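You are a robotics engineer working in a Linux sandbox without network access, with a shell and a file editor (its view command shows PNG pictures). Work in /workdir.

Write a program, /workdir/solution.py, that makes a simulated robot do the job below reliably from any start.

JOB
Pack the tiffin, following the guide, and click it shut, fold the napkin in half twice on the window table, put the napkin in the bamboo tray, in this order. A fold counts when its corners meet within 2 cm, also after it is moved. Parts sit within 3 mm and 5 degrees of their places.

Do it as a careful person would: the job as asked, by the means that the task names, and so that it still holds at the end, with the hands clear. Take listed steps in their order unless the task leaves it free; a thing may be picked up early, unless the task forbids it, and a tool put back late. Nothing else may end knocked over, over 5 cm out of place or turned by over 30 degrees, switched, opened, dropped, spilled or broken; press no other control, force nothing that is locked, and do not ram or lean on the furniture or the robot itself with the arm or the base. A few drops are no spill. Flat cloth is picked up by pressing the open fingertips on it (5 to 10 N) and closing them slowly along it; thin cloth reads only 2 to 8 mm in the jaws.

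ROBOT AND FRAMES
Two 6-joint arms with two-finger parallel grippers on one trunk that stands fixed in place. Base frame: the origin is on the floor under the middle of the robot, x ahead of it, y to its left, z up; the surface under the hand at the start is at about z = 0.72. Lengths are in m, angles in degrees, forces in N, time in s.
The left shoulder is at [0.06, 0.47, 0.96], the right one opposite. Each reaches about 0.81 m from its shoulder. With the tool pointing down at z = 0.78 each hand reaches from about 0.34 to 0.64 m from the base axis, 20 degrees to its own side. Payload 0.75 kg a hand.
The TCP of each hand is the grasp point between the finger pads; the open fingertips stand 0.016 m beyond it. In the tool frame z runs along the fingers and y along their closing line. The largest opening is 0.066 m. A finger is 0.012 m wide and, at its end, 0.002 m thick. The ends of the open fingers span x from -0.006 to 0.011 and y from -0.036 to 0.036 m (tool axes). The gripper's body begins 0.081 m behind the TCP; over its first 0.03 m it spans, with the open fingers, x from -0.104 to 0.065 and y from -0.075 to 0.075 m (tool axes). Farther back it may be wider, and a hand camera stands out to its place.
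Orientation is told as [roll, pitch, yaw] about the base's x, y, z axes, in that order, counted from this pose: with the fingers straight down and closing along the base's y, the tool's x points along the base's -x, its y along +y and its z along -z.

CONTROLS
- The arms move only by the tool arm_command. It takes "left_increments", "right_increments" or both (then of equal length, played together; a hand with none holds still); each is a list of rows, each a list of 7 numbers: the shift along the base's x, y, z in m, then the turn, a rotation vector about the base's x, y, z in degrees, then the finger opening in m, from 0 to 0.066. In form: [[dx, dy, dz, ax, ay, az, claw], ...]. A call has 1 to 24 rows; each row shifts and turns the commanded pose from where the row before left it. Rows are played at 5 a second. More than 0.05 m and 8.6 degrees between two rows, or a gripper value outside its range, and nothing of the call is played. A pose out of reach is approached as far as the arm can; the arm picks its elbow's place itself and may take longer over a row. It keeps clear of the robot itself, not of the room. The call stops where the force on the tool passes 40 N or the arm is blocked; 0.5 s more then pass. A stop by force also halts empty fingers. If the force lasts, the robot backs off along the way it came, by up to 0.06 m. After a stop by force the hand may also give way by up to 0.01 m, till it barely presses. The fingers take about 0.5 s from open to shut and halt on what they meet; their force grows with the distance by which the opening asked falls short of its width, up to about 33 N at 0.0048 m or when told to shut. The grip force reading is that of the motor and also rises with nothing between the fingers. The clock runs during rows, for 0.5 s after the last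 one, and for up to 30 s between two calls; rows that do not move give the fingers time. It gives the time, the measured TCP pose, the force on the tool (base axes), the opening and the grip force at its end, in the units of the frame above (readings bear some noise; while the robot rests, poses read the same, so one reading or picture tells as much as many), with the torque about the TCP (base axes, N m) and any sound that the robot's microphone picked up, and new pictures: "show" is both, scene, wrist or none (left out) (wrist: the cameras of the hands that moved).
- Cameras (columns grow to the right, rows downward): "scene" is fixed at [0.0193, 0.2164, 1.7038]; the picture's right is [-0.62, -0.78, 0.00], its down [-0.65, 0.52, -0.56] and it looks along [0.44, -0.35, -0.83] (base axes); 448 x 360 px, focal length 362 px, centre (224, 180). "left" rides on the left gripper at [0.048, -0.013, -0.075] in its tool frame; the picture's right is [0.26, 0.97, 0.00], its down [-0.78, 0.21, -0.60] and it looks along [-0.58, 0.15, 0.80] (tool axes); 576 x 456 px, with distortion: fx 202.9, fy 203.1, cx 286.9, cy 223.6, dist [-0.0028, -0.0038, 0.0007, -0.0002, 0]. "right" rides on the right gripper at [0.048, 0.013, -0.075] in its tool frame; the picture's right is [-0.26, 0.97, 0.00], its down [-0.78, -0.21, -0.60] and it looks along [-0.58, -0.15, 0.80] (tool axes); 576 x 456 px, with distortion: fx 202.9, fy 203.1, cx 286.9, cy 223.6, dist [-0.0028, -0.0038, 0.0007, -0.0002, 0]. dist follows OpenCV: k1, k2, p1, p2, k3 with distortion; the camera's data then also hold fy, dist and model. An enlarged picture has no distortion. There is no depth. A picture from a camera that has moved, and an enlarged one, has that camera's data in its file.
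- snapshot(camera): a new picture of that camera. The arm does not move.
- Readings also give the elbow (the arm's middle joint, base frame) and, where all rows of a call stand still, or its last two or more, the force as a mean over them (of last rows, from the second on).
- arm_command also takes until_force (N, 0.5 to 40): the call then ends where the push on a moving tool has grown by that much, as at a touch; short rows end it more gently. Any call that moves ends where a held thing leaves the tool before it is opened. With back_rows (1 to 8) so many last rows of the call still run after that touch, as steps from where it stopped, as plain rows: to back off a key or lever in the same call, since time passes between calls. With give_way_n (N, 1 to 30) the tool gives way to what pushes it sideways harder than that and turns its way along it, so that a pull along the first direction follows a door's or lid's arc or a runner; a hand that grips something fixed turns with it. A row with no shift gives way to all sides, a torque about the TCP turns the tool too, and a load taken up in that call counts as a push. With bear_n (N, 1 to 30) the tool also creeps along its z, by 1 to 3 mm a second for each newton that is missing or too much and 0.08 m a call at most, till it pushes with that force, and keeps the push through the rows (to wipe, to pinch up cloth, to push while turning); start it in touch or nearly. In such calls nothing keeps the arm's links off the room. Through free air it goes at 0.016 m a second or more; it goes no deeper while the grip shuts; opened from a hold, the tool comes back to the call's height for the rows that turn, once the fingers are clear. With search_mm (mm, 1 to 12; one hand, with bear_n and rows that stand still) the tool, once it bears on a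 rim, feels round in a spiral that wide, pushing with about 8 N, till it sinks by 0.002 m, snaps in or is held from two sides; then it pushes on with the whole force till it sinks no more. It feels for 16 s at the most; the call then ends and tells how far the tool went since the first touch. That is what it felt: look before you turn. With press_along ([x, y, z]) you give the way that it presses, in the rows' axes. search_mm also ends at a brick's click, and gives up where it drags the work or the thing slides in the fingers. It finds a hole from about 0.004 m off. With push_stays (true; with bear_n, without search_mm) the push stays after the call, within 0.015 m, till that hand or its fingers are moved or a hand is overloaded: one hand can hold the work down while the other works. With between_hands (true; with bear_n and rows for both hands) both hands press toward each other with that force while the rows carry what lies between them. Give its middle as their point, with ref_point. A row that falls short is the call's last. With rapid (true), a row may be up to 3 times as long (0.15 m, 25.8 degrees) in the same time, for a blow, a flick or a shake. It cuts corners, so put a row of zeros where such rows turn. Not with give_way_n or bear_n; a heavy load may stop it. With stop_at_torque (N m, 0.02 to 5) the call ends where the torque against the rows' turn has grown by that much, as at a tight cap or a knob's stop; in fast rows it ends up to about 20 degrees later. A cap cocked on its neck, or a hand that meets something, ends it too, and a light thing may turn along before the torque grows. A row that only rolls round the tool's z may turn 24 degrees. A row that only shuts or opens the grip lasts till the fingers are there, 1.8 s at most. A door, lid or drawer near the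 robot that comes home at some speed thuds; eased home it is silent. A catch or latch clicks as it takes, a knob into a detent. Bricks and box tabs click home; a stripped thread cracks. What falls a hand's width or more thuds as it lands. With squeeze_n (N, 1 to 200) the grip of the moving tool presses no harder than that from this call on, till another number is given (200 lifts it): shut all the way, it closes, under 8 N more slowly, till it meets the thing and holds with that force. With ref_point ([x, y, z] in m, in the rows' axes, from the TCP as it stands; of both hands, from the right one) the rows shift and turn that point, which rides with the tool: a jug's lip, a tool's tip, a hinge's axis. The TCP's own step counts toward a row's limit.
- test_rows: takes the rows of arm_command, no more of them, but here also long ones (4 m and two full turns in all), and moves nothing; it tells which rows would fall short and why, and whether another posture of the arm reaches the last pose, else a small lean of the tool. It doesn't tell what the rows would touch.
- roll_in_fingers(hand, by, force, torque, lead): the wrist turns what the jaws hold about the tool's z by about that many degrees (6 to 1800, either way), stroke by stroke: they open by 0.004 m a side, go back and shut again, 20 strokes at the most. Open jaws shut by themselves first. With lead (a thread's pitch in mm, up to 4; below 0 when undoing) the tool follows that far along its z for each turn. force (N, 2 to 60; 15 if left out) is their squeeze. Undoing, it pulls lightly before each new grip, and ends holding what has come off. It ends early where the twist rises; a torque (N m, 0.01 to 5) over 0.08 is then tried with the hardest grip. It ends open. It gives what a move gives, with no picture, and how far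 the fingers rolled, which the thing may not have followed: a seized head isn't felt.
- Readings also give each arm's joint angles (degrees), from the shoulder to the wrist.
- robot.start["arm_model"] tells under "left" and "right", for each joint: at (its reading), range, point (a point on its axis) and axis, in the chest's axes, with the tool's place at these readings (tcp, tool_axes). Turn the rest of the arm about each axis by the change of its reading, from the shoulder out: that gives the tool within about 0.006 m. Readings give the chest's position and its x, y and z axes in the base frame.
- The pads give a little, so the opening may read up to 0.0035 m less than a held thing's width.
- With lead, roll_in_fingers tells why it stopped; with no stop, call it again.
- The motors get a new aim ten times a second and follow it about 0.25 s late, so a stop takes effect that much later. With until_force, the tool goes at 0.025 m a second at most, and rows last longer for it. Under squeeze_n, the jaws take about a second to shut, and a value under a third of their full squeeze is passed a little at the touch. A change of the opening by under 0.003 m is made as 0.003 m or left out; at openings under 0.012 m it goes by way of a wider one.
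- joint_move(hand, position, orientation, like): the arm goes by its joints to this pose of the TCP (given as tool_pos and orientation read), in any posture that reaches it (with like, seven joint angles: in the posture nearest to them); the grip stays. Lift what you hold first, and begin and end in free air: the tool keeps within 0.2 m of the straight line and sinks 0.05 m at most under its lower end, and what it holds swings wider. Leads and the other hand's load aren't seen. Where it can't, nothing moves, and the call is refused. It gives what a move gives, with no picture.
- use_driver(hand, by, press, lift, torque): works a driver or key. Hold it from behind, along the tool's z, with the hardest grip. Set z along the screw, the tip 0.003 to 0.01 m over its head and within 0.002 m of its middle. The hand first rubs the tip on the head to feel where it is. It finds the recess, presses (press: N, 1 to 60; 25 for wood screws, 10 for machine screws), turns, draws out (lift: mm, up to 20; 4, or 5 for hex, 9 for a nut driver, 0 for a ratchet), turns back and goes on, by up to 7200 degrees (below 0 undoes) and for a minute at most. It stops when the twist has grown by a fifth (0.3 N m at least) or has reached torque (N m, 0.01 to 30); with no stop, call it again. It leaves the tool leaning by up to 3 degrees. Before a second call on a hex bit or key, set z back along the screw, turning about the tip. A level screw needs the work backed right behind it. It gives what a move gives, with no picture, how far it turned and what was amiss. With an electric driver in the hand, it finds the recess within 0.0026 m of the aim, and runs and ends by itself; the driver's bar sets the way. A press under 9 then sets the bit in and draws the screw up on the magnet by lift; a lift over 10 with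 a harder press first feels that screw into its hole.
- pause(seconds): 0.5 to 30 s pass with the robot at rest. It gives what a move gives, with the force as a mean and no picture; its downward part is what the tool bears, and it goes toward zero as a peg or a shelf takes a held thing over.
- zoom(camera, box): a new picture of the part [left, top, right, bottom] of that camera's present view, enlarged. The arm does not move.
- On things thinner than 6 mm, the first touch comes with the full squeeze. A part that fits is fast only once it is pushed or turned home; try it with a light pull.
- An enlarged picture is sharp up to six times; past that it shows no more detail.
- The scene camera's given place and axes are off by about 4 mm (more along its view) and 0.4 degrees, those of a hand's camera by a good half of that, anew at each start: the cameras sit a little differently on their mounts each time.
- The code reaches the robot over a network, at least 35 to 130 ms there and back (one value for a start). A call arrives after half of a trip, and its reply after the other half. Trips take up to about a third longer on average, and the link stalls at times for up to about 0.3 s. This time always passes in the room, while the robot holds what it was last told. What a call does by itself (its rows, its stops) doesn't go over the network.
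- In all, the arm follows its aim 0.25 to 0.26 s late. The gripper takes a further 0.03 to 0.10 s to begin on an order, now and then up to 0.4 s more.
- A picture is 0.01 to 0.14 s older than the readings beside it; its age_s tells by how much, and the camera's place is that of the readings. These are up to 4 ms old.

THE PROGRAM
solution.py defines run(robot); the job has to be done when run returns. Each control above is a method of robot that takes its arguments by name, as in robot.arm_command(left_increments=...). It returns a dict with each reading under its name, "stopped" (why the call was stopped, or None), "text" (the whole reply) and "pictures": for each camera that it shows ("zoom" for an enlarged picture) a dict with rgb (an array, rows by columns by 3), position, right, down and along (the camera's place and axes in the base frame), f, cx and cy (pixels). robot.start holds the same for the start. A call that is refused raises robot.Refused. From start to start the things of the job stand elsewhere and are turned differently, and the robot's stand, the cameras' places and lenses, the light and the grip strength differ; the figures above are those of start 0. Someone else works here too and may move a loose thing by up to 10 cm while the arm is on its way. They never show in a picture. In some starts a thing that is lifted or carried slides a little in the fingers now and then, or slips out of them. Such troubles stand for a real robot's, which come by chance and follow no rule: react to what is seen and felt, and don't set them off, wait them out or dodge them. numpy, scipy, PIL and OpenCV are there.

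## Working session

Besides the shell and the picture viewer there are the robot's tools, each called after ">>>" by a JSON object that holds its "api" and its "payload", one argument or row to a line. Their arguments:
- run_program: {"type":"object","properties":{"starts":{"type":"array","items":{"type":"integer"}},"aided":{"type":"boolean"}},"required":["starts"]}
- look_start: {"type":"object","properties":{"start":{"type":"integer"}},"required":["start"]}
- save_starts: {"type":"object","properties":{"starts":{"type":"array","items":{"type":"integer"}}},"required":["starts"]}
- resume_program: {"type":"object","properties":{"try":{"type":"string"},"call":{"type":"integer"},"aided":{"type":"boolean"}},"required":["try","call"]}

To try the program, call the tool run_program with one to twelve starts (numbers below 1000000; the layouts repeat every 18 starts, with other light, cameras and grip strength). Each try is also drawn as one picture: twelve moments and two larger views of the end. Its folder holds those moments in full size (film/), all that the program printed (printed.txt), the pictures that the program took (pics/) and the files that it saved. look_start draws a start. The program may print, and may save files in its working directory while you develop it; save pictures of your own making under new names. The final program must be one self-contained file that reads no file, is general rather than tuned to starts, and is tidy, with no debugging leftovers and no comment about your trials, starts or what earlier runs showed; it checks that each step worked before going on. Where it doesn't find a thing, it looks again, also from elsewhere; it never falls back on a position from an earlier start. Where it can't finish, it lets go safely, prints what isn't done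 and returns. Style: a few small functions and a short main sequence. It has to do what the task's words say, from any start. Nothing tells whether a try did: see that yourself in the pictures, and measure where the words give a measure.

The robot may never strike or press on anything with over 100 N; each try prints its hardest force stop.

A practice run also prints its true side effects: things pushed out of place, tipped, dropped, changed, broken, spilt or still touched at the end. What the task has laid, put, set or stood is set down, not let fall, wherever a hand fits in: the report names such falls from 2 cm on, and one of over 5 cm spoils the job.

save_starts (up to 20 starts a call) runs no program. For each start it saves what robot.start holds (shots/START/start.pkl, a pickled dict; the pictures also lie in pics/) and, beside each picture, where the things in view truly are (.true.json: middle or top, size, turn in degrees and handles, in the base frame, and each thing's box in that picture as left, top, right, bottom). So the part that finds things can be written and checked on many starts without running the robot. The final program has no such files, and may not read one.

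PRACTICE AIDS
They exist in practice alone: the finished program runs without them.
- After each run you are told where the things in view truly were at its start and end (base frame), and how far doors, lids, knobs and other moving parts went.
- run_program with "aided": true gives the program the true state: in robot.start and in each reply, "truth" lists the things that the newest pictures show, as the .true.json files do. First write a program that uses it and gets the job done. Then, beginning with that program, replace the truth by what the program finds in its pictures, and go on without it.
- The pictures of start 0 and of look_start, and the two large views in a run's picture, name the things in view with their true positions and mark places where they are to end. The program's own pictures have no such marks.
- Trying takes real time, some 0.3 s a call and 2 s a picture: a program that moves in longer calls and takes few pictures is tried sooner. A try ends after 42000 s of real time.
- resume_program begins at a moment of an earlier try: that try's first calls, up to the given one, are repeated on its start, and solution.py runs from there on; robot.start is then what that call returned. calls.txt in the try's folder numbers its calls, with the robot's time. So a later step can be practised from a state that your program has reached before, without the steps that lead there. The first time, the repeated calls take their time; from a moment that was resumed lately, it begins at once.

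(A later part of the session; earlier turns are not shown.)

```bash
cd /workdir && cat t34.py; cat t_common.py; cat t_naph.py
```

```text
CASES={4:(P(.387,.030,TABLE_Z),-149),3:(P(.385,.037,TABLE_Z),-149),12:(P(.388,.038,TABLE_Z),-148)}
VAR=[(4,1),(4,2)]
def run(robot):
    k=int(open('/workdir/k.txt').read()); DRY or open('/workdir/k.txt','w').write(str(k+1)); S,E=VAR[k%len(VAR)]; print(VAR[k%len(VAR)],end=' '); RL,LL=.4,.27
    d=Dev(robot,'/workdir/data/s67_%d.pkl'%S); L,R=d.L,d.R; m=lambda v:str((np.array(v)*1e3).round().astype(int).tolist()).replace(' ',''); globals().update(DEBUG=lambda t,*a:print(m(list(a[0].values())),end=' ') if t=='pressed' else None)
    if DRY: globals().update(stripes=lambda *a:0); Cloth.recentre=lambda s,b:b.middle; R.move(*R.reaching(P(.38,0,.94),hand_pose(1.5))); L.move(P(.33,.3,.96),hand_pose(.5))
    an=D(CASES[S][1]); box=Box(CASES[S][0],np.array([.13,.26]),an,turn(an*UP).T[:2]); (inward,across),back=box.axes,box.angle+np.pi; red=across; ims=[]; c0=None
    def meas(tag,way,k):
        if DRY: return print(tag,np.degrees([L.q,R.q]).round().astype(int).tolist())
        v=d.look(L); ims.append(cv2.resize(v.rgb[110:290,200:400,::-1].clip(0,255).astype(np.uint8),None,fx=1.3,fy=1.3))
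        c=corners(d); B=np.array([heading(way),heading(way+np.pi/2),UP])
        if k: print(tag,m((np.array([[-.5,.5,.5,-.5],[-.5,-.5,.5,.5],[.5,-.5,.5,-.5]])@c@B.T)[:,k].T),end=' '); ims.pop()
        elif c0 is not None: print(tag,m((c-c0)@across*[1,-1,-1,1]),m((c-c0)@inward),end=' ')
        else: print('p',m([(c[3]-c[0])@inward,(c[2]-c[1])@inward]),end=' ')
        if len(k)==2: print('MAX',round(1e3*max(np.linalg.norm(u-q) for u in c for q in c)),end=' ')
        return c
    R.opening=L.opening=.04 if E==1 else .046
    poses={R:R.reaching(box.middle+.03*inward,hand_pose(box.angle,RL,back),back),L:L.reaching(box.middle-(.056 if E==1 else .045)*inward,hand_pose(back,LL,box.angle),back+np.pi/2+np.pi)}
    poses=hover(poses,box,red); rot=poses[L][1]
    if E==1:
        settle({L:(poses[L][0]+.035*UP,rot)},.004); press_astride({R:poses[R]},red); c0=meas('',0,[])
        pinch_layer([R]); lift_off([R],.004); meas('R',0,[])
        settle({R:(R.pos+.013*inward,R.rot)},.002); meas('back',0,[])
        view=look(L); tip=poses[L][0]+rot@TIP; edge=(Cloth([view],tip,.05).recentre(box)-.065*inward)@inward; print('edge',m([edge+.009-tip@inward]),end=' ')
        pos=poses[L][0]+inward*(edge+.009-tip@inward)+red*((R.tip-tip)@red+.004)
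        press_on({L:(pos,rot)}); print('at',m([L.tip@inward-edge,(L.tip-R.tip)@red]),end=' '); meas('\npress',0,[])
        stroke([L],np.linspace(.04,.02,6)[1:]); meas('hump',0,[]); stroke([L],[.016,.012,0,0,0])
    else:
        press_astride(poses,red); c0=meas('',0,[])
        stroke(poses,np.linspace(.046,.033,4)[1:]); meas('hump',0,[]); z={A:A.tip for A in poses}
        lift_off(poses,.004); print('rise',m([[(A.tip-z[A])@red,(A.tip-z[A])[2]] for A in poses]),end=' '); meas('\nup',0,[])
        for ws in ((.028,.022),(.017,.013)):
            for A in poses: A.opening=ws[-1]
            play({A:[[0]*6+[w] for w in ws] for A in poses}); meas('',0,[])
        for A in poses: A.opening=0
        play({A:[[0]*7]*2 for A in poses})
    meas('clamp',0,[]); print('w',R.width,L.width,end=' ')
    half=at(L.tip-R.tip,0)*.5; ahead=box.angle+np.pi/2; start=at((L.tip+R.tip)/2,TABLE_Z)
    H={L:(half,poses[L][1]),R:(-half,poses[R][1])}; lift_off([L],.004)
    settle(carry(H,ahead,[(start+.03*UP,0)]),.003); cur=start; meas('up',0,[])
    steep=((-.14,.145),(-.12,.105),(-.1,.082),(-.04,.028),(0,.012)); E1,E2=P(.395,.005,TABLE_Z),P(.395,.08,TABLE_Z)
    try:
      for way,end,path in ((ahead,E1,steep),(ahead+np.pi,E2,steep)):
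        print('\nway',round(np.degrees(way)),end=' '); begin=end+path[0][0]*heading(way)
        carry(H,ahead,[(cur+(begin-cur)*k+path[0][1]*UP,0) for k in (0,.5,1,1,1,1)]); meas('hang',way,[2])
        settle(carry(H,ahead,[(end+w*heading(way)+z*UP,0) for w,z in path[1:]],.012),.004); meas('down',way,[0,1]); print([round(np.degrees(np.arcsin(A.rot[:,2]@heading(way)))) for A in (L,R)],end=''); cur=end
      let_go([L,R],way); meas('left',way,[0,1])
    except Trouble as e: print(e)
    if not DRY: cv2.imwrite('m.png',np.hstack(ims))
    d.save()

import pickle, os
np.set_printoptions(suppress=True,precision=3,linewidth=200)
NAME={'laddoo sweet':'laddoo','roti roll':'roti','red tiffin tin':'red tin','green tiffin tin':'green tin','yellow rice tin':'yellow tin','tiffin lid':'lid','bamboo tray':'tray'}
D=np.radians
class Dev:
    def __init__(s,robot,state=None):
        s.robot=robot; s.T=[]; s.log=[]; s.last=''
        if hasattr(robot,'arm_command'):
            inner=robot.arm_command
            def logged(**o):
                r=inner(**o); odd=[l for l in r['text'].split('\n') if l.strip() and not l.startswith(('left_','right_','chest','t:','heard: snap','left joints allow','right joints allow','stops so far'))]
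                if odd and odd[0][:25]!=s.last: print('  !! t=%.1f'%r['t'],[l[:110] for l in odd])
                s.last=odd[0][:25] if odd else s.last
                return r
            robot.arm_command=logged
        if state:
            st=pickle.load(open(state,'rb')); now=robot.start; robot.start=dict(now,arm_model=st['model']); s.T=st['T']; s.board=st['board']
        s.R,s.L=Arm(robot,'right'),Arm(robot,'left'); s.note(robot.start)
        if state: s.R.offsets,s.R.mount=st['R']; s.L.offsets,s.L.mount=st['L']; s.R.opening=st.get('opening',OPEN)
    def note(s,r):
        new=r.get('truth',[]); s.T=[o for o in s.T if o['name'] not in [n['name'] for n in new]]+new
    def look(s,arm=None,tag=''):
        arm=arm or s.R; r=s.robot.snapshot(camera=arm.side); s.note(r); s.log.append(dict(tag=tag,side=arm.side,q=arm.q.copy(),width=arm.width,pic=r['pictures'][arm.side],truth=r.get('truth'))); return View(r['pictures'][arm.side],arm)
    def scene(s,P=None,half=0.1):
        if P is None: r=s.robot.snapshot(camera='scene')
        else:
            s.sv=v=View(s.robot.snapshot(camera='scene')['pictures']['scene']) if not hasattr(s,'sv') else s.sv; u=v.project(np.array(P)); h=half*v.f/np.linalg.norm(v.pos-P)
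            r=s.robot.zoom(camera='scene',box=[max(0,u[0]-h*1.25),max(0,u[1]-h),min(448,u[0]+h*1.25),min(360,u[1]+h)])
        s.note(r); return r
    def true(s,name): return [o for o in s.T if name in (NAME.get(o['name']),o['name']) and o['name']!='tray']
    def show(s,name): print('   truth',name,[(o['centre'],o.get('yaw'),o.get('tilt')) for o in s.true(name)])
    def thing(s,o):
        tb=s.true('blue board')[0]; k=NAME[o['name']]
        p=on_board(s.board,(at(o['centre'],0)-at(tb['centre'],0))@turn(D(tb['yaw']+90)*UP)); p[2]=o['foot_top_z'][0]+SHAPES[k].height
        return Thing(k,p,D(o['yaw']+90))
    def calib(s):
        R=s.R; b=find_board(View(s.robot.start['pictures']['scene'])); V=[]
        for dx,dy,z,yaw,lean,w in [(0.02,0.17,0.98,0,-15,.066),(0.02,-0.12,0.98,0,-15,.04),(-0.03,-0.12,0.92,-70,0,.066),(-0.03,-0.02,0.92,-100,0,.04),(-0.05,0.05,0.92,80,0,.066),(0.02,0.2,0.9,20,0,.04)]:
            R.opening=w; R.move(at(b[:2]+[dx,dy],z),hand_pose(D(yaw),D(lean),D(yaw))); V.append(s.look(tag='survey'))
        s.board,n,e=calibrate(V,b); s.V=V; print('calib',n,round(e,2))
    def st(s,tag='',arm=None):
        A=arm or s.R; r=A.reply; print(tag,'pos',(A.pos*1e3).round(1),'tilt',np.degrees(A.rot[:2,2]).round(1),'F',A.force,'w',A.width,'gf',r[A.side+'_grip_force'],r['stopped'],[l for l in r['text'].split('\n') if not l.startswith(('left','right','chest','t:'))])
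    def save(s):
        pickle.dump(dict(model=s.robot.start['arm_model'],T=s.T,board=s.board if hasattr(s,'board') else None,R=(s.R.offsets,s.R.mount),L=(s.L.offsets,s.L.mount),log=s.log,opening=s.R.opening),open('state.pkl','wb'))
def corners(d):
    return np.array(d.true('napkin')[0]['own_corners'])
def nap(d,tag=''):
    if not d.true('napkin'): return
    o=d.true('napkin')[0]; print('   nap',tag,(np.array(o['own_corners'])*1e3).round().astype(int).tolist(),o['top_z'],o['lies_open'])
def calibL(d):
    L,R=d.L,d.R; V=list(d.V)
    for x,y,z,yaw in [(0.36,0.0,0.9,-90),(0.36,0.04,0.92,40)]:
        R.move(*R.reaching(np.array([x,y,z]),hand_pose(D(yaw)))); V.append(d.look(R,tag='right'))
    R.move(np.array([.3,-.42,.95]),hand_pose(0))
    for x,y,z,yaw,lean,w in [(0.36,0.02,0.96,-90,0,.066),(0.45,0.06,0.9,-120,0,.04),(0.33,-0.06,0.92,-50,15,.066),(0.33,0.08,0.95,0,0,.04),(0.38,0.12,0.86,70,0,.066)]:
        L.opening=w; L.move(np.array([x,y,z]),hand_pose(D(yaw),D(lean),D(yaw))); V.append(d.look(L,tag='left'))
    d.board,n,e=calibrate(V,d.board); print('calibL',n,round(e,2))
def mine(d,p):
    tb=d.true('blue board')[0]; p=np.array(p,float)
    return on_board(d.board,(p-at(tb['centre'],0))@turn(D(tb['yaw']+90)*UP))

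def P(x,y,z): return np.array([x,y,z],float)
X,Y=P(1,0,0),P(0,1,0)
def shot(d,tag,pic=True):
    if pic: d.scene(P(.38,-.05,.75),.25)
    nap(d,tag); print('     L',(d.L.tip*1e3).round(),d.L.width,'R',(d.R.tip*1e3).round(),d.R.width,d.L.reply['stopped'] or d.R.reply['stopped'] or '')
def hook(d):
    def look(arm):
        v=d.look(arm); nap(d); return v
    globals()['look']=look
DRY=bool(os.environ.get('DRY'))
def napkin_hooks(d):
    L,R=d.L,d.R; d.n=0; m=lambda v:str((np.array(v)*1e3).round().astype(int).tolist()).replace(' ',''); d.stage=1; p=lambda *a:print(*a,end=' ')
    def pic(tag,q=P(.39,-.05,.76),h=.2):
        r=d.scene(q,h); cv2.imwrite('z_%02d_%s.png'%(d.n,tag),r['pictures']['zoom']['rgb'][...,::-1]); d.n+=1
    def dbg(tag,*a):
        if DRY and os.environ.get('V') and tag in('shut','hang','down','edge'): print(tag,*['%s %s q%s z%s'%(A.side[0],m(A.tip),np.degrees(A.q).round().astype(int),A.rot[:,2].round(2)) for A in (L,R)])
        if DRY or tag in('above',): return
        if tag=='survey': return p('box',m(a[0].middle[:2]),m(a[0].sides),round(np.degrees(a[0].angle)))
        if tag=='slid': return p('rest',m(a[0][:2]))
        if tag=='hover': return p('hov',m([v[:2] for v in a[0].values()]))
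        if tag=='edge': return p('edge',m(a[2].axes@a[0]),m(a[2].axes@a[1]))
        if tag=='see':
            d.look(L,a[0]); d.look(R,a[0]); c=np.array([mine(d,k) for k in corners(d)]); y=unit(at(R.rot[:,1],0))
            return a[0]=='down' or p(a[0],m(np.abs((c-R.tip)@y)))
        if tag=='closed': return p('up%.0f'%(a[0]*1e3))
        if tag=='pressed': return p(''.join('%s%+.0f'%(A.side[0],v*1e3) for A,v in a[0].items()))
        if tag=='shut': return p('w',*['%.1f'%(A.width*1e3) for A in a[0]])
        if tag=='lifted':
            for A in a[0]: d.look(A,tag)
            return p('w',*['%.1f'%(A.width*1e3) for A in a[0]])
        pic(tag,at(R.tip,.75) if d.stage>1 else P(.39,0,.75),.16)
        c=corners(d); B=np.array([heading(a[0]),heading(a[0]+np.pi/2),UP]); k=[2] if tag=='hang' else [0,1]
        if d.stage==1: p(tag,m([(B@(c[1]-c[2]))[k],(B@(c[0]-c[3]))[k]]))
        else: p(tag,m((np.array([[-.5,.5,.5,-.5],[-.5,-.5,.5,.5],[.5,-.5,.5,-.5]])@c@B.T)[:,k].T))
        if tag=='left': print('MAX%d %d'%(d.stage,round(1e3*max(np.linalg.norm(u-q) for u in c for q in c if d.stage>1 or np.linalg.norm(u-q)<.1))),'t=%.0f'%max(R.reply['t'],L.reply['t'])); d.stage+=1
    globals().update(DEBUG=dbg,nap=lambda *a:None)
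    if DRY:
        y=float(os.environ.get('YAW',0)); bx=lambda p,s,a:Box(p,np.array(s),a,turn(a*UP).T[:2]); d.boxes=[bx(P(*eval(os.environ.get('AT','.4,.07')),.72),(.26,.26),y),bx(FIRST_END-.058*heading(FIRST_WAY),(.13,.26),FIRST_WAY+y/3),bx(P(.37,.025,.72),(.13,.13),0.)]
        class Fake:
            def __init__(s,*a): pass
            def box(s,n): return d.boxes[0]
            def recentre(s,b): d.boxes=[k for k in d.boxes if k is not b]; return b.middle
        globals().update(Cloth=Fake,stripes=lambda *a:0)
def park(A): A.move(*A.reaching(P(.33,np.sign(A.shoulder[1])*.3,.95),hand_pose(np.sign(A.shoulder[1])*.5)))
def napkin_steps(d,steps):
    L,R=d.L,d.R; edge=d.board[0]-.22; napkin_hooks(d); d.stage=steps[0]; tray=d.thing(d.true('bamboo tray')[0]); reds=(1,-1)
    if 1 in steps:
        box,view=survey(L,P(edge+.2,.1,TABLE_Z)); print('ph',[round(1e3*stripes(view,box.middle,a,.1)) for a in box.axes],end=' ')
        for _ in range(3):
            if line_ends(L,R,box): break
            mid=P(max(.39,edge+.16),.08,TABLE_Z); slide_napkin(L,box.middle,mid-box.middle); box,_=survey(L,mid)
        first_fold(L,R,box,reds[0]); park(L)
    if 2 in steps:
        box,_=survey(R,FIRST_END-.06*heading(FIRST_WAY),FIRST_WAY); second_fold(L,R,box,-reds[1]); park(L)
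    if 3 in steps:
        box,_=survey(R,P(.37,.02,TABLE_Z)); put_napkin(R,box,tray)
        if not DRY: print('in tray',((corners(d).mean(0)-d.true('bamboo tray')[0]['centre'])*1e3).round())
```

```bash
cd /workdir && cat src/10_head.py src/20_arm.py
```

```text
"""Pack the tiffin, fold the napkin twice and lay it in the bamboo tray."""
import re
from collections import namedtuple
from itertools import product

import cv2
import numpy as np
from scipy.ndimage import map_coordinates
from scipy.optimize import least_squares
from scipy.spatial import cKDTree
from scipy.spatial.transform import Rotation

TABLE_Z, BOARD_Z, TRAY_FLOOR = 0.720, 0.729, 0.733
BOARD_HALF = np.array([0.165, 0.300])
OPEN = 0.066
TIP = np.array([0.004, 0.0, 0.016])            # the fingertips' middle, in tool axes
UP = np.array([0.0, 0.0, 1.0])
DOWN_POSE = np.diag([-1.0, 1.0, -1.0])


class Trouble(Exception):
    """A step that cannot be finished."""


class Mishap(Trouble):
    """Something went wrong, and the step may be tried again."""


# ---------------------------------------------------------------- geometry

def turn(vector):
    return Rotation.from_rotvec(vector).as_matrix()


def turn_between(a, b):
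    """The rotation vector, in base axes, that takes orientation a to b."""
    return Rotation.from_matrix(b @ a.T).as_rotvec()


def heading(angle):
    return np.array([np.cos(angle), np.sin(angle), 0.0])


def bearing(vector):
    return np.arctan2(vector[1], vector[0])


def wrap(angle, period=2 * np.pi):
    return (angle + period / 2) % period - period / 2


def unit(v):
    return v / np.linalg.norm(v, axis=-1, keepdims=True)


def limited(vector, most):
    return vector * most / max(most, np.linalg.norm(vector))


def at(point, z):
    return np.array([point[0], point[1], z])


def gap(a, b):
    """The distance between two points on the plan."""
    return float(np.hypot(a[0] - b[0], a[1] - b[1]))


def leaning(lean, toward):
    """The turn that swings a hand's fingertips by an angle toward a bearing."""
    return turn(lean * np.cross(heading(toward), UP))


def hand_pose(yaw, lean=0.0, toward=0.0):
    """Fingers down, turned by yaw, and then leant."""
    return leaning(lean, toward) @ turn(yaw * UP) @ DOWN_POSE


def tip_pose(tip, rot):
    """The pose of the TCP that puts the fingertips at tip."""
    return tip - rot @ TIP, rot

# ---------------------------------------------------------------- arms

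class Arm:
    """One arm. Poses are true ones: the readings corrected by the calibrated joint offsets."""
    JOINTS = [0, 1, 3, 4, 5, 6]
    FRICTION = np.radians([0.27, 0.60, 0.42, 0.12, 0.18, 0.22])   # command lead that starts a joint

    def __init__(self, robot, side):
        self.robot, self.side = robot, side
        model, chest = robot.start["arm_model"][side], np.array(robot.start["chest position"])
        self.zero = np.radians(model["at"])[self.JOINTS]
        self.limits = np.radians(model["range"])[self.JOINTS]
        self.points = np.array(model["point"])[self.JOINTS] + chest
        self.axes = unit(np.array(model["axis"])[self.JOINTS])
        self.tcp = np.array(model["tcp"]) + chest
        self.tool = Rotation.from_matrix(np.transpose(model["tool_axes"])).as_matrix()
        self.shoulder = self.points[1]
        self.offsets, self.mount, self.lead = np.zeros(6), np.zeros(6), np.zeros(6)
        self.opening = OPEN
        self.read(robot.start)

    def forward(self, q):
        """Tool position, orientation and Jacobian at joint angles q."""
        rot, shift, axes, points = np.eye(3), np.zeros(3), [], []
        for axis, point, step in zip(self.axes, self.points, turn(self.axes * (q - self.zero)[:, None])):
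            axes.append(rot @ axis)
            points.append(rot @ point + shift)
            shift, rot = rot @ (point - step @ point) + shift, rot @ step
        pos = rot @ self.tcp + shift
        return pos, rot @ self.tool, np.hstack([np.cross(axes, pos - points), axes]).T

    def inverse(self, pos, rot, q):
        for _ in range(30):
            p, r, jac = self.forward(q)
            error = np.r_[pos - p, turn_between(r, rot)]
            if np.abs(error).max() < 2e-5:
                return q
            step = np.linalg.solve(jac.T @ jac + 1e-5 * np.eye(6), jac.T @ error)
            q = q + step / max(1.0, np.abs(step).max() / 0.4)
        return None

    def read(self, reply):
        self.reply = reply
        rot = Rotation.from_euler("xyz", reply[f"{self.side}_orientation"], degrees=True).as_matrix()
        q = np.radians(reply[f"{self.side}_joint angles"])[self.JOINTS]
        pos, model_rot, jac = self.forward(q)
        error = np.r_[reply[f"{self.side}_tool_pos"] - pos, turn_between(model_rot, rot @ DOWN_POSE)]
        weight = np.array([1, 1, 1, 0.1, 0.1, 0.1])
        self.q = q + np.linalg.lstsq(np.vstack([jac * weight[:, None], 0.1 * np.eye(6)]),
                                     np.r_[error * weight, np.zeros(6)], rcond=None)[0]
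        self.width, self.squeeze = reply[f"{self.side}_width"], reply[f"{self.side}_grip_force"]
        self.force = np.array(reply[f"{self.side}_ft_force"])

    @property
    def pos(self):
        return self.forward(self.q + self.offsets)[0]

    @property
    def rot(self):
        return self.forward(self.q + self.offsets)[1]

    @property
    def tip(self):
        """The middle between the fingertips."""
        return self.pos + self.rot @ TIP

    def trace(self, poses, q=None):
        """Joint readings along a list of poses, or None if the arm cannot follow them."""
        path = [(self.q if q is None else q) + self.offsets]
        for pos, rot in poses:
            path.append(self.inverse(pos, rot, path[-1]))
            if path[-1] is None or (np.abs(path[-1] - self.offsets - self.limits.T) < 0.005).any():
                return None
        return np.array(path[1:]) - self.offsets

    def line(self, pos, rot, step=0.03):
        """Poses on the straight way from here to a pose; the wrist rolls the way that its range allows."""
        p, r = self.pos, self.rot
        goal = self.posture(pos, rot)
        roll = 0.0 if goal is None else (goal - self.q - self.offsets)[5] * (self.axes[5] @ self.tool[:, 2])
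        spin = turn_between(r @ turn(roll * UP), rot)
        angle = np.linalg.norm(spin + roll * r[:, 2]) if abs(roll) < 0.3 else np.linalg.norm(spin) + abs(roll)
        count = int(max(np.linalg.norm(pos - p) / step, angle / np.radians(7))) + 1
        return [(p + (pos - p) * k, turn(spin * k) @ r @ turn(roll * k * UP)) for k in np.arange(1, count + 1) / count]

    def posture(self, pos, rot, margin=0.03):
        """The joint angles, elbow up and wrist bent, that reach a pose with this much to spare; or None."""
        q = np.array([0.0, 0.3, 1.5, 0.0, 1.2, 0.0])
        q[0] = self.axes[0, 2] * bearing(pos - 0.2 * rot[:, 2] - self.shoulder)
        _, near, jac = self.forward(q)
        q[5] = turn_between(near, rot) @ jac[3:, 5]
        q = self.inverse(pos, rot, q)
        if q is None:
            return None
        q[5] = wrap(q[5])
        inside = (np.abs(q - self.offsets - self.limits.mean(1)) < np.ptp(self.limits, axis=1) / 2 - margin).all()
        return q if inside and q[4] > 0.15 else None

    def reaching(self, tip, rot, toward=None):
        """The pose with the fingertips at tip, leant from rot toward a bearing no more than the reach asks."""
        toward = bearing(tip - self.shoulder) if toward is None else toward
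        for lean in np.arange(0, 1.0, 0.04):
            pose = tip_pose(tip, leaning(lean, toward) @ rot)
            q = self.posture(*pose, margin=0.1)
            if q is not None and q[2] > 0.7:
                return pose
        return tip_pose(tip, rot)

    def rows(self, path):
        """Increments along a joint path, each joint led by its friction; and the last aim."""
        last, rows = self.q, []
        pos, rot, _ = self.forward(last + self.lead)
        for q in path:
            self.lead = np.clip(self.lead + 8 * (q - last), -self.FRICTION, self.FRICTION)
            p, r, _ = self.forward(q + self.lead)
            shift, spin = limited(p - pos, 0.049), limited(turn_between(rot, r), 0.148)
            rows.append([*shift, *np.degrees(spin), self.opening])
            last, pos, rot = q, pos + shift, turn(spin) @ rot
        return rows, last + self.lead

    def follow(self, poses, **options):
        return follow({self: poses}, **options)

    def move(self, pos, rot=None, step=0.03, within=None, **options):
        """Go straight to a pose; with `within`, correct until the TCP is that near."""
        rot = self.rot if rot is None else rot
        self.follow(self.line(pos, rot, step), **options)
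        for _ in range(6 if within else 0):
            if np.linalg.norm(self.pos - pos) < within:
                break
            self.follow(self.line(pos, rot, step))
        return self.reply

    def grip(self, opening, rows=1, **options):
        """Take the fingers to an opening in so many rows."""
        start, self.opening = min(self.width, OPEN), opening
        return play({self: [[0] * 6 + [w] for w in np.linspace(start, opening, rows + 1)[1:]]}, **options)


def play(rows, **options):
    """Play the rows of one arm, or of both at once; "short" tells after which row an arm fell short."""
    arms = list(rows)
    for first in range(0, len(rows[arms[0]]), 24):
        increments = {f"{arm.side}_increments": rows[arm][first:first + 24] for arm in arms}
        reply = arms[0].robot.arm_command(**increments, **options)
        short = re.search(r"out of reach.*?row (\d+)", reply["text"])
        reply["short"] = short and first + int(short[1])
        if reply["stopped"] or short:
            break
    for arm in arms:
        arm.read(reply)
    return reply


def follow(poses, **options):
    """Take one arm, or both in step, through closely spaced poses."""
    plans = {}
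    for arm, way in poses.items():
        path = arm.trace(way)
        if path is None:
            raise Mishap(f"the {arm.side} arm cannot reach {np.round(way[-1][0], 3)}")
        plans[arm] = arm.rows(path)
    reply = play({arm: rows for arm, (rows, _) in plans.items()}, **options)
    for arm, (_, aim) in plans.items():
        arm.lead = np.clip(aim - arm.q, -1.3 * arm.FRICTION, 1.3 * arm.FRICTION) * (not reply["stopped"] and not reply["short"])
    if reply["stopped"]:
        raise Mishap(reply["stopped"])
    if reply["short"] and len(poses) > 1 and any(np.linalg.norm(arm.pos - way[reply["short"] - 1][0]) > 0.015 for arm, way in poses.items()):
        raise Mishap("the hands cannot keep in step")
    if reply["short"] and reply["short"] < len(way):
        return follow({arm: way[reply["short"]:] for arm, way in poses.items()}, **options)
    return reply


def sweep(ways, step=0.02):
    """Take one arm, or both in step, through poses that may lie far apart."""
    last, poses = [(arm.pos, arm.rot) for arm in ways], {arm: [] for arm in ways}
    for goals in zip(*ways.values()):
        legs = [(pos, rot, goal[0] - pos, turn_between(rot, goal[1])) for (pos, rot), goal in zip(last, goals)]
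        count = 1 + int(max(max(np.linalg.norm(shift) / step, np.linalg.norm(spin) / 0.11) for *_, shift, spin in legs))
        for arm, (pos, rot, shift, spin) in zip(ways, legs):
            poses[arm] += [(pos + shift * k, turn(spin * k) @ rot) for k in np.arange(1, count + 1) / count]
        last = goals
    return follow(poses)


def settle(goals, within=0.002):
    """Bring one hand, or both, to rest at poses."""
    for _ in range(5):
        sweep({arm: [goal] for arm, goal in goals.items()})
        if all(np.linalg.norm(arm.pos - pos) < within for arm, (pos, _) in goals.items()):
            break
```

```bash
cd /workdir && cat src/30_view.py src/40_calib.py src/55_survey.py; ls runs | tail -8; cat runs/081_start4/printed.txt
```

```text
# ---------------------------------------------------------------- pictures

# One finger in tool axes, y counted outward from the jaw's face: its outline, and the
# three straight edges that the hand camera sees against the room.
FINGER_PARTS = ([(0.009, 0, 0.016), (-0.001, 0, 0.016), (0.009, 0.002, 0.016),
                 (-0.023, 0.004, -0.055), (0.019, 0.003, -0.036), (0.019, 0.021, -0.036)],
                [(0.026, 0.003, -0.041), (0.026, 0.028, -0.041), (-0.021, 0.004, -0.05), (0.026, 0.006, -0.06),
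                 (0.026, 0.028, -0.06), (-0.018, 0.005, -0.078), (0.018, 0.028, -0.074)])
FINGER_EDGES = np.array([[(-0.0011, -0.0006, 0.0144), (-0.0209, 0.0045, -0.0447)],
                         [(0.0087, -0.0003, 0.0153), (-0.0005, -0.0007, 0.0144)],
                         [(0.0083, 0.0018, 0.0155), (0.0170, 0.0168, -0.0247)]])


def finger_points(points, side, width):
    return (np.asarray(points) + [0, width / 2, 0]) * [1, side, 1]


class View:
    """A picture without distortion, and the true place of its camera."""

    def __init__(self, picture, arm=None):
        self.f, self.middle = picture["f"], np.array([picture["cx"], picture["cy"]]) - 0.5
        rgb = np.asarray(picture["rgb"], np.float32)
        if picture.get("dist") is not None:
            lens = [np.array([[self.f, 0, self.middle[0]], [0, fy, self.middle[1]], [0, 0, 1]])
                    for fy in (picture.get("fy", self.f), self.f)]
            rgb = cv2.undistort(rgb, lens[0], np.array(picture["dist"], float), None, lens[1])
        self.rgb = cv2.GaussianBlur(rgb, (0, 0), 0.7)
        self.pos = np.array(picture["position"], float)
        self.rot = Rotation.from_matrix(np.transpose([picture[k] for k in ("right", "down", "along")])).as_matrix()
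        self.free = np.zeros(rgb.shape[:2], np.float32)
        self.free[3:-3, 3:-3] = 1
        self.layers = np.dstack([self.tints(), 0.5 * self.warmth(), 0.25 * np.log(self.light() + 20)])
        self.arm = arm
        if arm:
            self.q, self.width = arm.q, arm.width
            pos, rot, _ = arm.forward(self.q)
            self.seat = (self.pos - pos) @ rot, rot.T @ self.rot
            self.place(arm.offsets, arm.mount)
            for side in (-1, 1):
                for part in FINGER_PARTS:
                    self.hide(self.from_tool(finger_points(part, side, self.width)), self.f / 50)

    def place(self, offsets, mount):
        self.tcp, self.tool, _ = self.arm.forward(self.q + offsets)
        self.pos = self.tcp + self.tool @ (self.seat[0] + mount[:3])
        self.rot = self.tool @ turn(mount[3:]) @ self.seat[1]

    def from_tool(self, points):
        return self.tcp + points @ self.tool.T

    def project(self, points):
        local = (points - self.pos) @ self.rot
        return self.f * local[..., :2] / np.maximum(local[..., 2:], 1e-3) + self.middle

    def ground(self, pixels, z):
        """Where the rays of these pixels meet the level z."""
        flat = (np.asarray(pixels) - self.middle) / self.f
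        rays = np.concatenate([flat, np.ones_like(flat[..., :1])], -1) @ self.rot.T
        return self.pos + rays * (z - self.pos[2]) / np.minimum(rays[..., 2:], -1e-3)

    def hide(self, points, margin=0):
        """Mark what lies behind the hull of these points as not seen."""
        hull = cv2.convexHull(np.int32(np.clip(self.project(points), -3000, 3000)))
        cv2.fillConvexPoly(self.free, hull, 0)
        cv2.polylines(self.free, [hull], True, 0, 1 + int(2 * margin))

    def light(self):
        return self.rgb.mean(2)

    def warmth(self):
        """From about -0.3 (the board) over 0 (steel) and 0.4 (wood) to 0.7 (a laddoo)."""
        return (self.rgb[..., 0] - self.rgb[..., 2]) / (self.rgb[..., 0] + self.rgb[..., 2] + 10)

    def tints(self):
        """Red against blue and green against both, in units of the light around."""
        red, green, blue = np.moveaxis(self.rgb, 2, 0)
        around = cv2.blur(self.light(), (31, 31)) + 30
        return np.dstack([(red - blue) / around, (2 * green - red - blue) / around])


def look(arm):
    """A new view from a hand's camera."""
    return View(arm.robot.snapshot(camera=arm.side)["pictures"][arm.side], arm)


def overview(robot, centre, half):
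    """An enlarged view from the scene camera of what lies this near to a point."""
    scene = View(robot.start["pictures"]["scene"])
    pixels = scene.project(centre + half * np.array([heading(a) for a in np.arange(8) * np.pi / 4]))
    size = scene.rgb.shape[1::-1]
    box = [*np.clip(pixels.min(0), 0, size), *np.clip(pixels.max(0), 0, size)]
    return View(robot.zoom(camera="scene", box=[float(side) for side in box])["pictures"]["zoom"])


def sample(image, pixels):
    """An image's values at pixels of any shape; zero outside it."""
    if image.ndim == 3:
        return np.stack([sample(image[..., k], pixels) for k in range(image.shape[2])], -1)
    return map_coordinates(image, [pixels[..., 1], pixels[..., 0]], order=1)


def normals(pixels, inside):
    """Unit normals of a convex outline in a picture, pointing away from a pixel inside."""
    along = np.gradient(pixels, axis=0)
    across = unit(along[:, ::-1] * [1, -1] + 1e-9)
    return across * np.sign(((pixels - inside) * across).sum(1, keepdims=True))


def find_edges(image, pixels, outward, reach, least):
    """The steepest step within reach of each pixel along its normal, and whether it is clear.

    A grey image has to rise outward. In a view's layers any change counts, but growing light less.
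    """
    steps = np.arange(-reach - 1.5, reach + 1.6, 0.5)
    profile = sample(image, pixels[:, None] + outward[:, None] * steps[:, None])
    rise = profile[:, 4:] - profile[:, :-4]
    if rise.ndim == 3:
        rise[..., -1] = np.minimum(rise[..., -1], 0.4 * rise[..., -1])
        rise = np.linalg.norm(rise, axis=2)
    best, rows = rise[:, 1:-1].argmax(1) + 1, np.arange(len(pixels))
    before, peak, after = rise[rows, best - 1], rise[rows, best], rise[rows, best + 1]
    shift = steps[best + 2] + 0.25 * (after - before) / np.maximum(2 * peak - before - after, 1e-6)
    clear = (peak > least) & (peak >= np.maximum(before, after))
    return pixels + outward * np.where(clear, shift, 0)[:, None], clear


def finger_marks(view, reach):
    """Points on the fingers' edges in tool axes, the pixels that show them, and their normals."""
    points, found, across, light = [], [], [], view.light()
    for side in (-1, 1):
        inside = view.project(view.from_tool(finger_points((0.002, 0.003, -0.005), side, view.width)))
        for (a, b), count in zip(FINGER_EDGES, (10, 4, 10)):
            edge = finger_points(a + (b - a) * np.linspace(0.2, 0.8, count)[:, None], side, view.width)
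            pixels = view.project(view.from_tool(edge))
            outward = normals(pixels, inside)
            pixels, clear = find_edges(np.sqrt(light), pixels, outward, reach, 1.0)
            points.append(edge[clear]), found.append(pixels[clear]), across.append(outward[clear])
    return np.vstack(points), np.vstack(found), np.vstack(across)


# ---------------------------------------------------------------- calibration

class Plan:
    """A grid on the table; pictures are laid on it as seen from above."""

    def __init__(self, centre, half, cell):
        half = np.broadcast_to(half, 2)
        self.cell = cell
        self.xy = np.stack(np.meshgrid(*[c + np.arange(-h, h, cell) for c, h in zip(centre, half)], indexing="ij"), -1)

    def lay(self, view, image, z):
        """An image on this grid at level z, and where the view really sees it."""
        pixels = np.float32(view.project(np.dstack([self.xy, np.broadcast_to(z, self.xy.shape[:2])])))
        return [cv2.remap(np.float32(layer), pixels, None, cv2.INTER_LINEAR) for layer in (image, view.free)]

    def stencil(self, half, yaw=0.0):
        """Coordinates along and across a heading, on a patch of this grid."""
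        steps = np.arange(-int(half / self.cell), int(half / self.cell) + 1) * self.cell
        x, y = np.meshgrid(steps, steps, indexing="ij")
        return x * np.cos(yaw) + y * np.sin(yaw), y * np.cos(yaw) - x * np.sin(yaw)

    def best(self, score):
        index = np.unravel_index(score.argmax(), score.shape)
        return self.xy[index], float(score[index])


def mean_under(image, shape):
    return cv2.filter2D(np.float32(image), -1, np.float32(shape / np.abs(shape).sum()), borderType=cv2.BORDER_CONSTANT)


def find_board(view):
    """The board's x, y and turn, to a centimetre or so, or None."""
    plan, found = Plan((0.5, -0.3), (0.45, 0.8), 0.005), []
    warmth, seen = plan.lay(view, view.warmth(), BOARD_Z)
    blue = seen * (warmth < -0.12)
    for yaw in np.radians(np.arange(-30, 31, 2)):
        along, across = plan.stencil(0.4, yaw)
        beyond = np.maximum(np.abs(along) - BOARD_HALF[0], np.abs(across) - BOARD_HALF[1])
        score = mean_under(blue - 0.2 * seen * (warmth > 0.1), beyond < 0) - mean_under(blue, (beyond > 0) & (beyond < 0.04))
        xy, value = plan.best(score)
        found.append((value, *xy, yaw))
    return np.array(max(found)[1:]) if max(found)[0] > 0.1 else None


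def on_board(board, points):
    return points @ turn(board[2] * UP).T + at(board, 0)


def board_marks(view, board, reach):
    """Points on the board's outline in its own axes, the pixels that show them, and their normals."""
    points, found, across = [], [], []
    warmth, tint, inside = view.warmth(), view.tints()[..., 0], view.project(at(board, BOARD_Z))
    camera = (view.pos - at(board, 0)) @ turn(board[2] * UP)
    for axis, side in ((0, -1), (0, 1), (1, -1), (1, 1)):
        along = np.arange(0.01 - BOARD_HALF[1 - axis], BOARD_HALF[1 - axis], 0.008)
        edge = np.full((len(along), 3), TABLE_Z if side * camera[axis] > BOARD_HALF[axis] else BOARD_Z)
        edge[:, axis], edge[:, 1 - axis] = side * BOARD_HALF[axis], along
        pixels = view.project(on_board(board, edge))
        outward = normals(pixels, inside)
        pixels, clear = find_edges(np.clip(warmth, -0.15, 0.15) if reach > 8 else tint, pixels, outward, reach, 0.1)
        for step in (-5, -3, 3, 5):
            beside = pixels + step * outward
            clear &= (np.sign(step) * sample(warmth, beside) > 0.04) & (sample(view.free, beside) > 0.5)
        points.append(edge[clear]), found.append(pixels[clear]), across.append(outward[clear])
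    return np.vstack(points), np.vstack(found), np.vstack(across)


def disc(radius):
    return cv2.getStructuringElement(cv2.MORPH_ELLIPSE, (2 * int(radius) + 1,) * 2)


def check_marks(view):
    """The pixels of the middles of the napkin's red checks."""
    plan = Plan((0.42, 0.1), 0.27, 0.001)
    rgb, seen = plan.lay(view, view.rgb, TABLE_Z)
    tone = cv2.GaussianBlur((rgb @ [1, -2, 1]) / (rgb.sum(2) + 20), (0, 0), 4)
    clear = cv2.erode(np.uint8(seen > 0.5), disc(11), borderValue=0) > 0
    i, j = np.nonzero(clear & (tone == cv2.dilate(tone, disc(10))) & (tone > np.maximum(0.08, cv2.erode(tone, disc(16)) + 0.06)))
    sides = np.array([[tone[i + 2, j], tone[i, j + 2]], [tone[i - 2, j], tone[i, j - 2]]])
    points = np.c_[plan.xy[i, j] + 0.001 * ((sides[0] - sides[1]) / (2 * tone[i, j] - sides.sum(0))).T, np.full(len(i), TABLE_Z)]
    return view.project(points[np.linalg.norm(points - view.pos, axis=1) < 2 * (view.pos[2] - TABLE_Z)])


def calibrate(views, board, reaches=(30, 20, 12, 6, 3, 3)):
    """Fit the arms' joint offsets, their cameras' mounts and the board's place to these views.

    They show the board's edges and the fingers; some also show the same checks of the napkin.
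    """
    arms = list(dict.fromkeys(view.arm for view in views))
    spread = np.r_[0.02, 0.02, 0.05, np.tile(np.r_[np.radians([1.5, 1.5, 1.5, 3, 3, 3]), [0.002] * 6], len(arms))]
    x = np.r_[board, *[np.r_[arm.offsets, arm.mount] for arm in arms]]
    first, readings = np.r_[board, np.zeros(len(x) - 3)], [view.arm.forward(view.q)[0] for view in views]

    def place(x):
        for arm, values in zip(arms, x[3:].reshape(-1, 2, 6)):
            arm.offsets, arm.mount = values
        for view in views:
            view.place(view.arm.offsets, view.arm.mount)
        return np.vstack([view.ground(pixels, TABLE_Z + 0.001)[:, :2] for view, pixels in zip(views, checks)])

    def misfit(x):
        spots = place(x)
        misses = [(spots[pairs[:, 0]] - spots[pairs[:, 1]]).ravel() / 0.005]
        for view, (rim, fingers) in zip(views, marks):
            for points, (_, pixels, outward) in ((on_board(x[:3], rim[0]), rim), (view.from_tool(fingers[0]), fingers)):
                misses.append(((view.project(points) - pixels) * outward).sum(1))
        miss, strays = np.concatenate(misses), np.ravel([view.tcp for view in views]) - np.ravel(readings)
        return np.r_[(x - first) / spread, strays / 0.006, miss / (1 + (8 * miss / reach) ** 2) ** 0.25]

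    for reach in reaches:
        checks = [check_marks(view) if reach < 8 and len(arms) > 1 else np.zeros((0, 2)) for view in views]
        pairs = cKDTree(place(x)).query_pairs(0.012, output_type="ndarray")
        marks = [(board_marks(view, x[:3], reach), finger_marks(view, min(reach, 12))) for view in views]
        x = least_squares(misfit, x, x_scale=spread, max_nfev=12).x
    return x[:3], sum(len(rim[0]) for rim, _ in marks), float(np.median(np.abs(misfit(x))))

# Per view: its place from the board's middle, its height, the hand's turn and lean in degrees, the opening.
BOARD_VIEWS = [(0.02, 0.17, 0.98, 0, -15, 0.066), (0.02, -0.12, 0.98, 0, -15, 0.04), (-0.03, -0.12, 0.93, -70, 0, 0.066),
               (-0.03, -0.02, 0.93, -100, 0, 0.04), (-0.05, 0.05, 0.93, 80, 0, 0.066), (0.02, 0.2, 0.92, 20, 0, 0.04)]
MORE_VIEWS = [(0.08, 0.3, 0.94, 30, 10, 0.066), (0.0, 0.3, 0.94, -40, 0, 0.066), (0.1, 0.05, 0.94, 0, 0, 0.066),
              (-0.08, 0.05, 0.94, 0, 0, 0.066), (0.03, -0.25, 0.94, -20, 0, 0.066)]


def survey_board(arm, board, places=BOARD_VIEWS):
    views = []
    for x, y, z, yaw, lean, arm.opening in places:
        rot = hand_pose(*np.radians([yaw, lean, yaw]))
        arm.move(*arm.reaching(at(board[:2] + [x, y], z) + rot @ TIP, rot))
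        views.append(look(arm))
    return views


def take_stock(arm):
    """Find the board, calibrate the arm on it, and find all things there; give also the views."""
    board = find_board(View(arm.robot.snapshot(camera="scene")["pictures"]["scene"]))
    views = survey_board(arm, board)
    bench = Bench(arm, calibrate(views, board)[0])
    for places in ([], MORE_VIEWS):
        more, bench.things = survey_board(arm, bench.board, places), []
        for kind, shape in SHAPES.items():
            bench.things += bench.search(kind, views + more, bench.board[:2] + [0.02, 0.05], (0.29, 0.45), bench.things)[:shape.count]
        missing = [kind for kind, shape in SHAPES.items() if len(bench.all(kind)) < shape.count]
        if not missing:
            return bench, views
    raise Trouble(f"not all is to be found: {', '.join(missing)}")
074_start4
075_start4
076_start4
077_start4
078_start4
079_start4
080_start4
081_start4
(4, 2) [5,-3] [-3,-2] [-1] p [-1,-6] hump [7,7,6,6] [-3,-1,0,-2] rise [[1,3],[-2,4]] 
up [1,6,6,1] [4,-1,-1,5]  [1,6,6,1] [4,-1,-1,5]  [1,6,6,1] [4,-1,-1,5] clamp [13,17,17,12] [-13,-11,-10,-10] w 0.0 0.0022 up [20,24,25,19] [-18,-13,-13,-16] 
way -59 hang [[-2,2,-1]] down [[44,32,34],[-24,1,9]] MAX 79 [2, 0]
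way 121 hang [[2,4,8]] down [[-26,18,-15],[12,-1,-13]] MAX 45 [1, 0]left [[-27,19,-16],[12,-1,-14]] MAX 48 
```

```bash
cd /workdir && cp src/70_napkin.py old/70_napkin_C.py && python3 - <<'E'
s=open('src/70_napkin.py').read()
a=s.index('def jaw_pose'); b=s.index('def put_napkin')
new='''def second_fold(left, right, box, red):
    """Ruck up both ends of the doubled napkin's middle line, pinch them, and lay the hanging halves down together."""
    (inward, across), back = box.axes, box.angle + np.pi
    right.opening, left.opening, red = 0.04, WIDE, red * across
    poses = {right: right.reaching(box.middle + 0.03 * inward, hand_pose(box.angle, 0.4, back), back),
             left: left.reaching(box.middle - 0.045 * inward, hand_pose(back, 0.27, box.angle), box.angle + np.pi / 2)}
    press_astride(hover(poses, box, red), red)
    DEBUG("see", "press")
    stroke({arm: arm.opening - np.linspace(0, RUCK, 4)[1:] for arm in poses})
    DEBUG("see", "ruck")
    lift_off([left], RISE)
    DEBUG("see", "rise")
    if ORDER:
        pinch_layer([right])
        DEBUG("see", "right")
    left.grip(0.0, 6)
    DEBUG("see", "left")
    if not ORDER:
        pinch_layer([right])
        DEBUG("see", "right")
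    DEBUG("shut", [left, right], [])
    half = at(left.tip - right.tip, 0) * 0.5
    drape({left: (half, poses[left][1]), right: (-half, poses[right][1])}, box.angle + np.pi / 2, SECOND_END, box.angle + np.pi / 2, 0.14, 0.145)
    let_go(poses, box.angle + np.pi / 2)
    DEBUG("left", box.angle + np.pi / 2)


'''
s=s[:a]+new+s[b:]
s=s.replace('''SECOND_END, SECOND_WAY = np.array([0.415, 0.01, TABLE_Z]), np.radians(-62)
DEPTH, HUMP, BIAS, SLANT = 0.005, 0.038, 0.009, 0.55''','''SECOND_END, SECOND_WAY = np.array([0.395, 0.005, TABLE_Z]), np.radians(-60)
WIDE, RUCK, RISE, ORDER = 0.046, 0.013, 0.004, 0''')
s=s.replace('''def stroke(arms, widths):
    """Move the pressed fingertips through these openings."""
    play({arm: [[0] * 6 + [width] for width in widths] for arm in arms}, **PRESS)
    for arm in arms:
        arm.opening = widths[-1]
''','''def stroke(openings):
    """Move each hand's pressed fingertips through its openings."""
    play({arm: [[0] * 6 + [width] for width in widths] for arm, widths in openings.items()}, **PRESS)
    for arm, widths in openings.items():
        arm.opening = widths[-1]
''')
s=s.replace('''    stroke(arms, [*np.linspace(0.036, 0.012, 7), 0, 0, 0])''','''    stroke({arm: [*np.arange(arm.opening - 0.004, 0.0105, -0.004), 0, 0, 0] for arm in arms})''')
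s=s.replace('''            stroke(halted, (0.026, 0.026, 0, 0, 0))''','''            stroke({arm: (0.026, 0.026, 0, 0, 0) for arm in halted})''')
s=s.replace('''    stroke([arm], [*np.linspace(arm.opening, ridge, 11)[1:], ridge])''','''    stroke({arm: [*np.linspace(arm.opening, ridge, 11)[1:], ridge]})''')
open('src/70_napkin.py','w').write(s)
s=open('t_naph.py').read()
s=s.replace('''            d.look(L,a[0]); d.look(R,a[0]); c=np.array([mine(d,k) for k in corners(d)]); y=unit(at(R.rot[:,1],0))
            return a[0]=='down' or p(a[0],m(np.abs((c-R.tip)@y)))''','''            v=d.look(L,a[0]); d.ims.append(cv2.resize(v.rgb[110:290,200:400,::-1].clip(0,255).astype(np.uint8),None,fx=1.3,fy=1.3)); cv2.imwrite('m.png',np.hstack(d.ims)); c=corners(d); y=unit(at(R.rot[:,1],0))
            if a[0]=='press': d.c0=c; return
            return p(a[0],m(np.abs((d.c0-R.tip)@y)-np.abs((c-R.tip)@y)))''').replace("d.n=0;","d.n=0; d.ims=[];")
open('t_naph.py','w').write(s)
E
cat t16.py; cat > t35.py <<'E'
CASES={4:(P(.387,.030,TABLE_Z),-149),3:(P(.385,.037,TABLE_Z),-149),12:(P(.388,.038,TABLE_Z),-148)}
VAR=[(4,0),(4,1)]
def run(robot):
    k=int(open('/workdir/k.txt').read()); DRY or open('/workdir/k.txt','w').write(str(k+1)); S,O=VAR[k%len(VAR)]; print(VAR[k%len(VAR)],end=' ')
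    d=Dev(robot,'/workdir/data/s67_%d.pkl'%S); L,R=d.L,d.R; napkin_hooks(d); d.stage=2; globals().update(ORDER=O)
    if DRY: R.move(*R.reaching(P(.38,0,.94),hand_pose(1.5))); L.move(P(.33,.3,.96),hand_pose(.5))
    an=D(CASES[S][1]); box=Box(CASES[S][0],np.array([.13,.26]),an,turn(an*UP).T[:2])
    second_fold(L,R,box,1)
    d.save()
E
echo 0 > k.txt; cat t_common.py t_naph.py t35.py > t.py; ./build.sh t.py; DRY=1 V=1 python3 dry.py 4 | tail
```

```text
def run(robot):
    d=Dev(robot); L,R=d.L,d.R; hook(d)
    try:
        L.move(P(.3,.3,.95)); d.calib(); b=d.board.copy(); calibL(d); napkin_steps(d,(1,2))
    except Trouble as e:
        print("TROUBLE",e)
        if DRY: print(np.degrees(R.q),R.pos,np.degrees(L.q),L.pos); raise
    finally: d.save()
(4, 0) shut l [420,58,735] q[43 59 55 15 72 66] z[-0.24 -0.13 -0.96] r [359,11,733] q[  63   47   84  -25   33 -132] z[ 0.34  0.2  -0.92]
shut l [420,58,735] q[43 59 55 15 72 66] z[-0.24 -0.13 -0.96] r [359,11,733] q[  63   47   84  -25   33 -132] z[ 0.34  0.2  -0.92]
hang l [354,148,867] q[41 25 91 15 69 63] z[-0.23 -0.14 -0.96] r [290,97,863] q[  74   45   58  -19   62 -133] z[ 0.33  0.19 -0.92]
down l [426,28,736] q[45 63 47 16 72 68] z[-0.21 -0.17 -0.96] r [364,-19,735] q[  61   43   91  -25   29 -133] z[ 0.33  0.2  -0.92]
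dry ok 41.2 21
```

>>> {"api": "resume_program", "payload": {
  "try": "067_start4",
  "call": 73,
  "aided": true
}}

```text
start 4: the program ran to its end; ended at 204 s after 58 calls; force stops 0; side effects: none; picture: runs/082_start4/film.png
truly, at the start (base frame, m): yellow rice tin middle [0.528, -0.429, 0.752], turned -90.0 degrees; roti roll middle [0.309, -0.409, 0.739], turned 97.0 degrees; roti roll middle [0.431, -0.532, 0.739], turned -172.0 degrees; roti roll middle [0.412, -0.43, 0.739], turned 0.0 degrees; laddoo sweet middle [0.498, -0.219, 0.747], turned -90.0 degrees; laddoo sweet middle [0.498, -0.294, 0.747], turned -90.0 degrees; laddoo sweet middle [0.593, -0.217, 0.747], turned 163.0 degrees; laddoo sweet middle [0.593, -0.297, 0.747], turned -177.0 degrees; red tiffin tin middle [0.333, -0.567, 0.752], turned -90.0 degrees; green tiffin tin middle [0.419, -0.693, 0.755], turned -90.0 degrees; tiffin lid middle [0.518, -0.579, 0.744], turned -90.0 degrees; napkin middle [0.361, 0.124, 0.72], its own corners [[0.215, 0.247, 0.721], [0.236, -0.013, 0.721], [0.498, 0.005, 0.721], [0.477, 0.264, 0.722]], 100% lying open; window table top [0.605, -0.45, 0.72], turned -90.0 degrees; tray top [0.364, -0.257, 0.733], turned -90.0 degrees; bamboo tray middle [0.364, -0.257, 0.739], turned -90.0 degrees; blue board middle [0.433, -0.455, 0.724], turned -90.0 degrees
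truly, at the end (base frame, m): yellow rice tin middle [0.528, -0.429, 0.752], turned -90.0 degrees; roti roll middle [0.309, -0.409, 0.739], turned 97.0 degrees; roti roll middle [0.431, -0.532, 0.739], turned -172.0 degrees; roti roll middle [0.412, -0.43, 0.739], turned 0.0 degrees; laddoo sweet middle [0.498, -0.219, 0.747], turned -90.0 degrees; laddoo sweet middle [0.498, -0.294, 0.747], turned -90.0 degrees; laddoo sweet middle [0.593, -0.217, 0.747], turned 163.0 degrees; laddoo sweet middle [0.593, -0.297, 0.747], turned -177.0 degrees; red tiffin tin middle [0.333, -0.567, 0.752], turned -90.0 degrees; green tiffin tin middle [0.419, -0.693, 0.755], turned -90.0 degrees; tiffin lid middle [0.518, -0.579, 0.744], turned -90.0 degrees; napkin middle [0.364, 0.042, 0.727], its own corners [[0.385, 0.134, 0.724], [0.381, 0.122, 0.721], [0.393, 0.117, 0.721], [0.383, 0.133, 0.725]], 26% lying open; window table top [0.605, -0.45, 0.72], turned -90.0 degrees; tray top [0.364, -0.257, 0.733], turned -90.0 degrees; bamboo tray middle [0.364, -0.257, 0.739], turned -90.0 degrees; blue board middle [0.433, -0.455, 0.724], turned -90.0 degrees
(4, 0) hov [[-1,1]] hov [[-3,1]] r+6l-2 r-2 ruck [6,7,7,7] rise [5,8,8,4] left [14,13,15,12] w 4.1 w 1.9 right [14,12,14,12] w 3.3 1.9 w 3.3 1.9 hang [[-1,2,-2]] down [[13,4,5],[-5,3,5]] left [[14,5,5],[-5,3,5]] MAX2 19 t=204
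```

View /workdir/runs/082_start4/m.png

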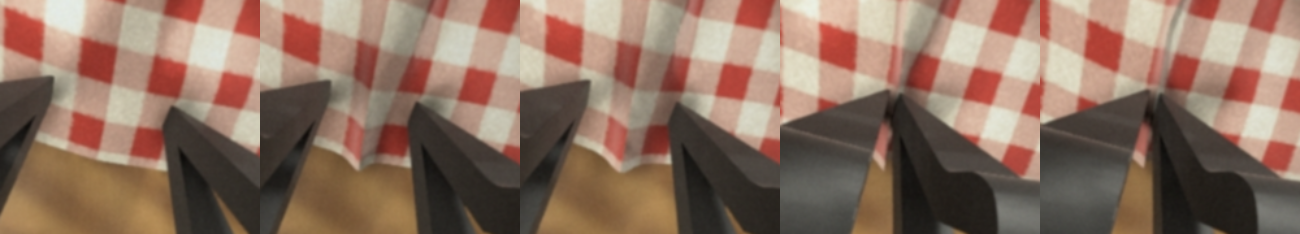

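```bash
cd /workdir && ls runs/082_start4/ && python3 mont.py 3 450 runs/082_start4/z_*.png
```

```text
calls.txt
film
film.png
m.png
pics
printed.txt
solution.py
state.pkl
z_00_hang.png
z_01_down.png
z_02_left.png
```

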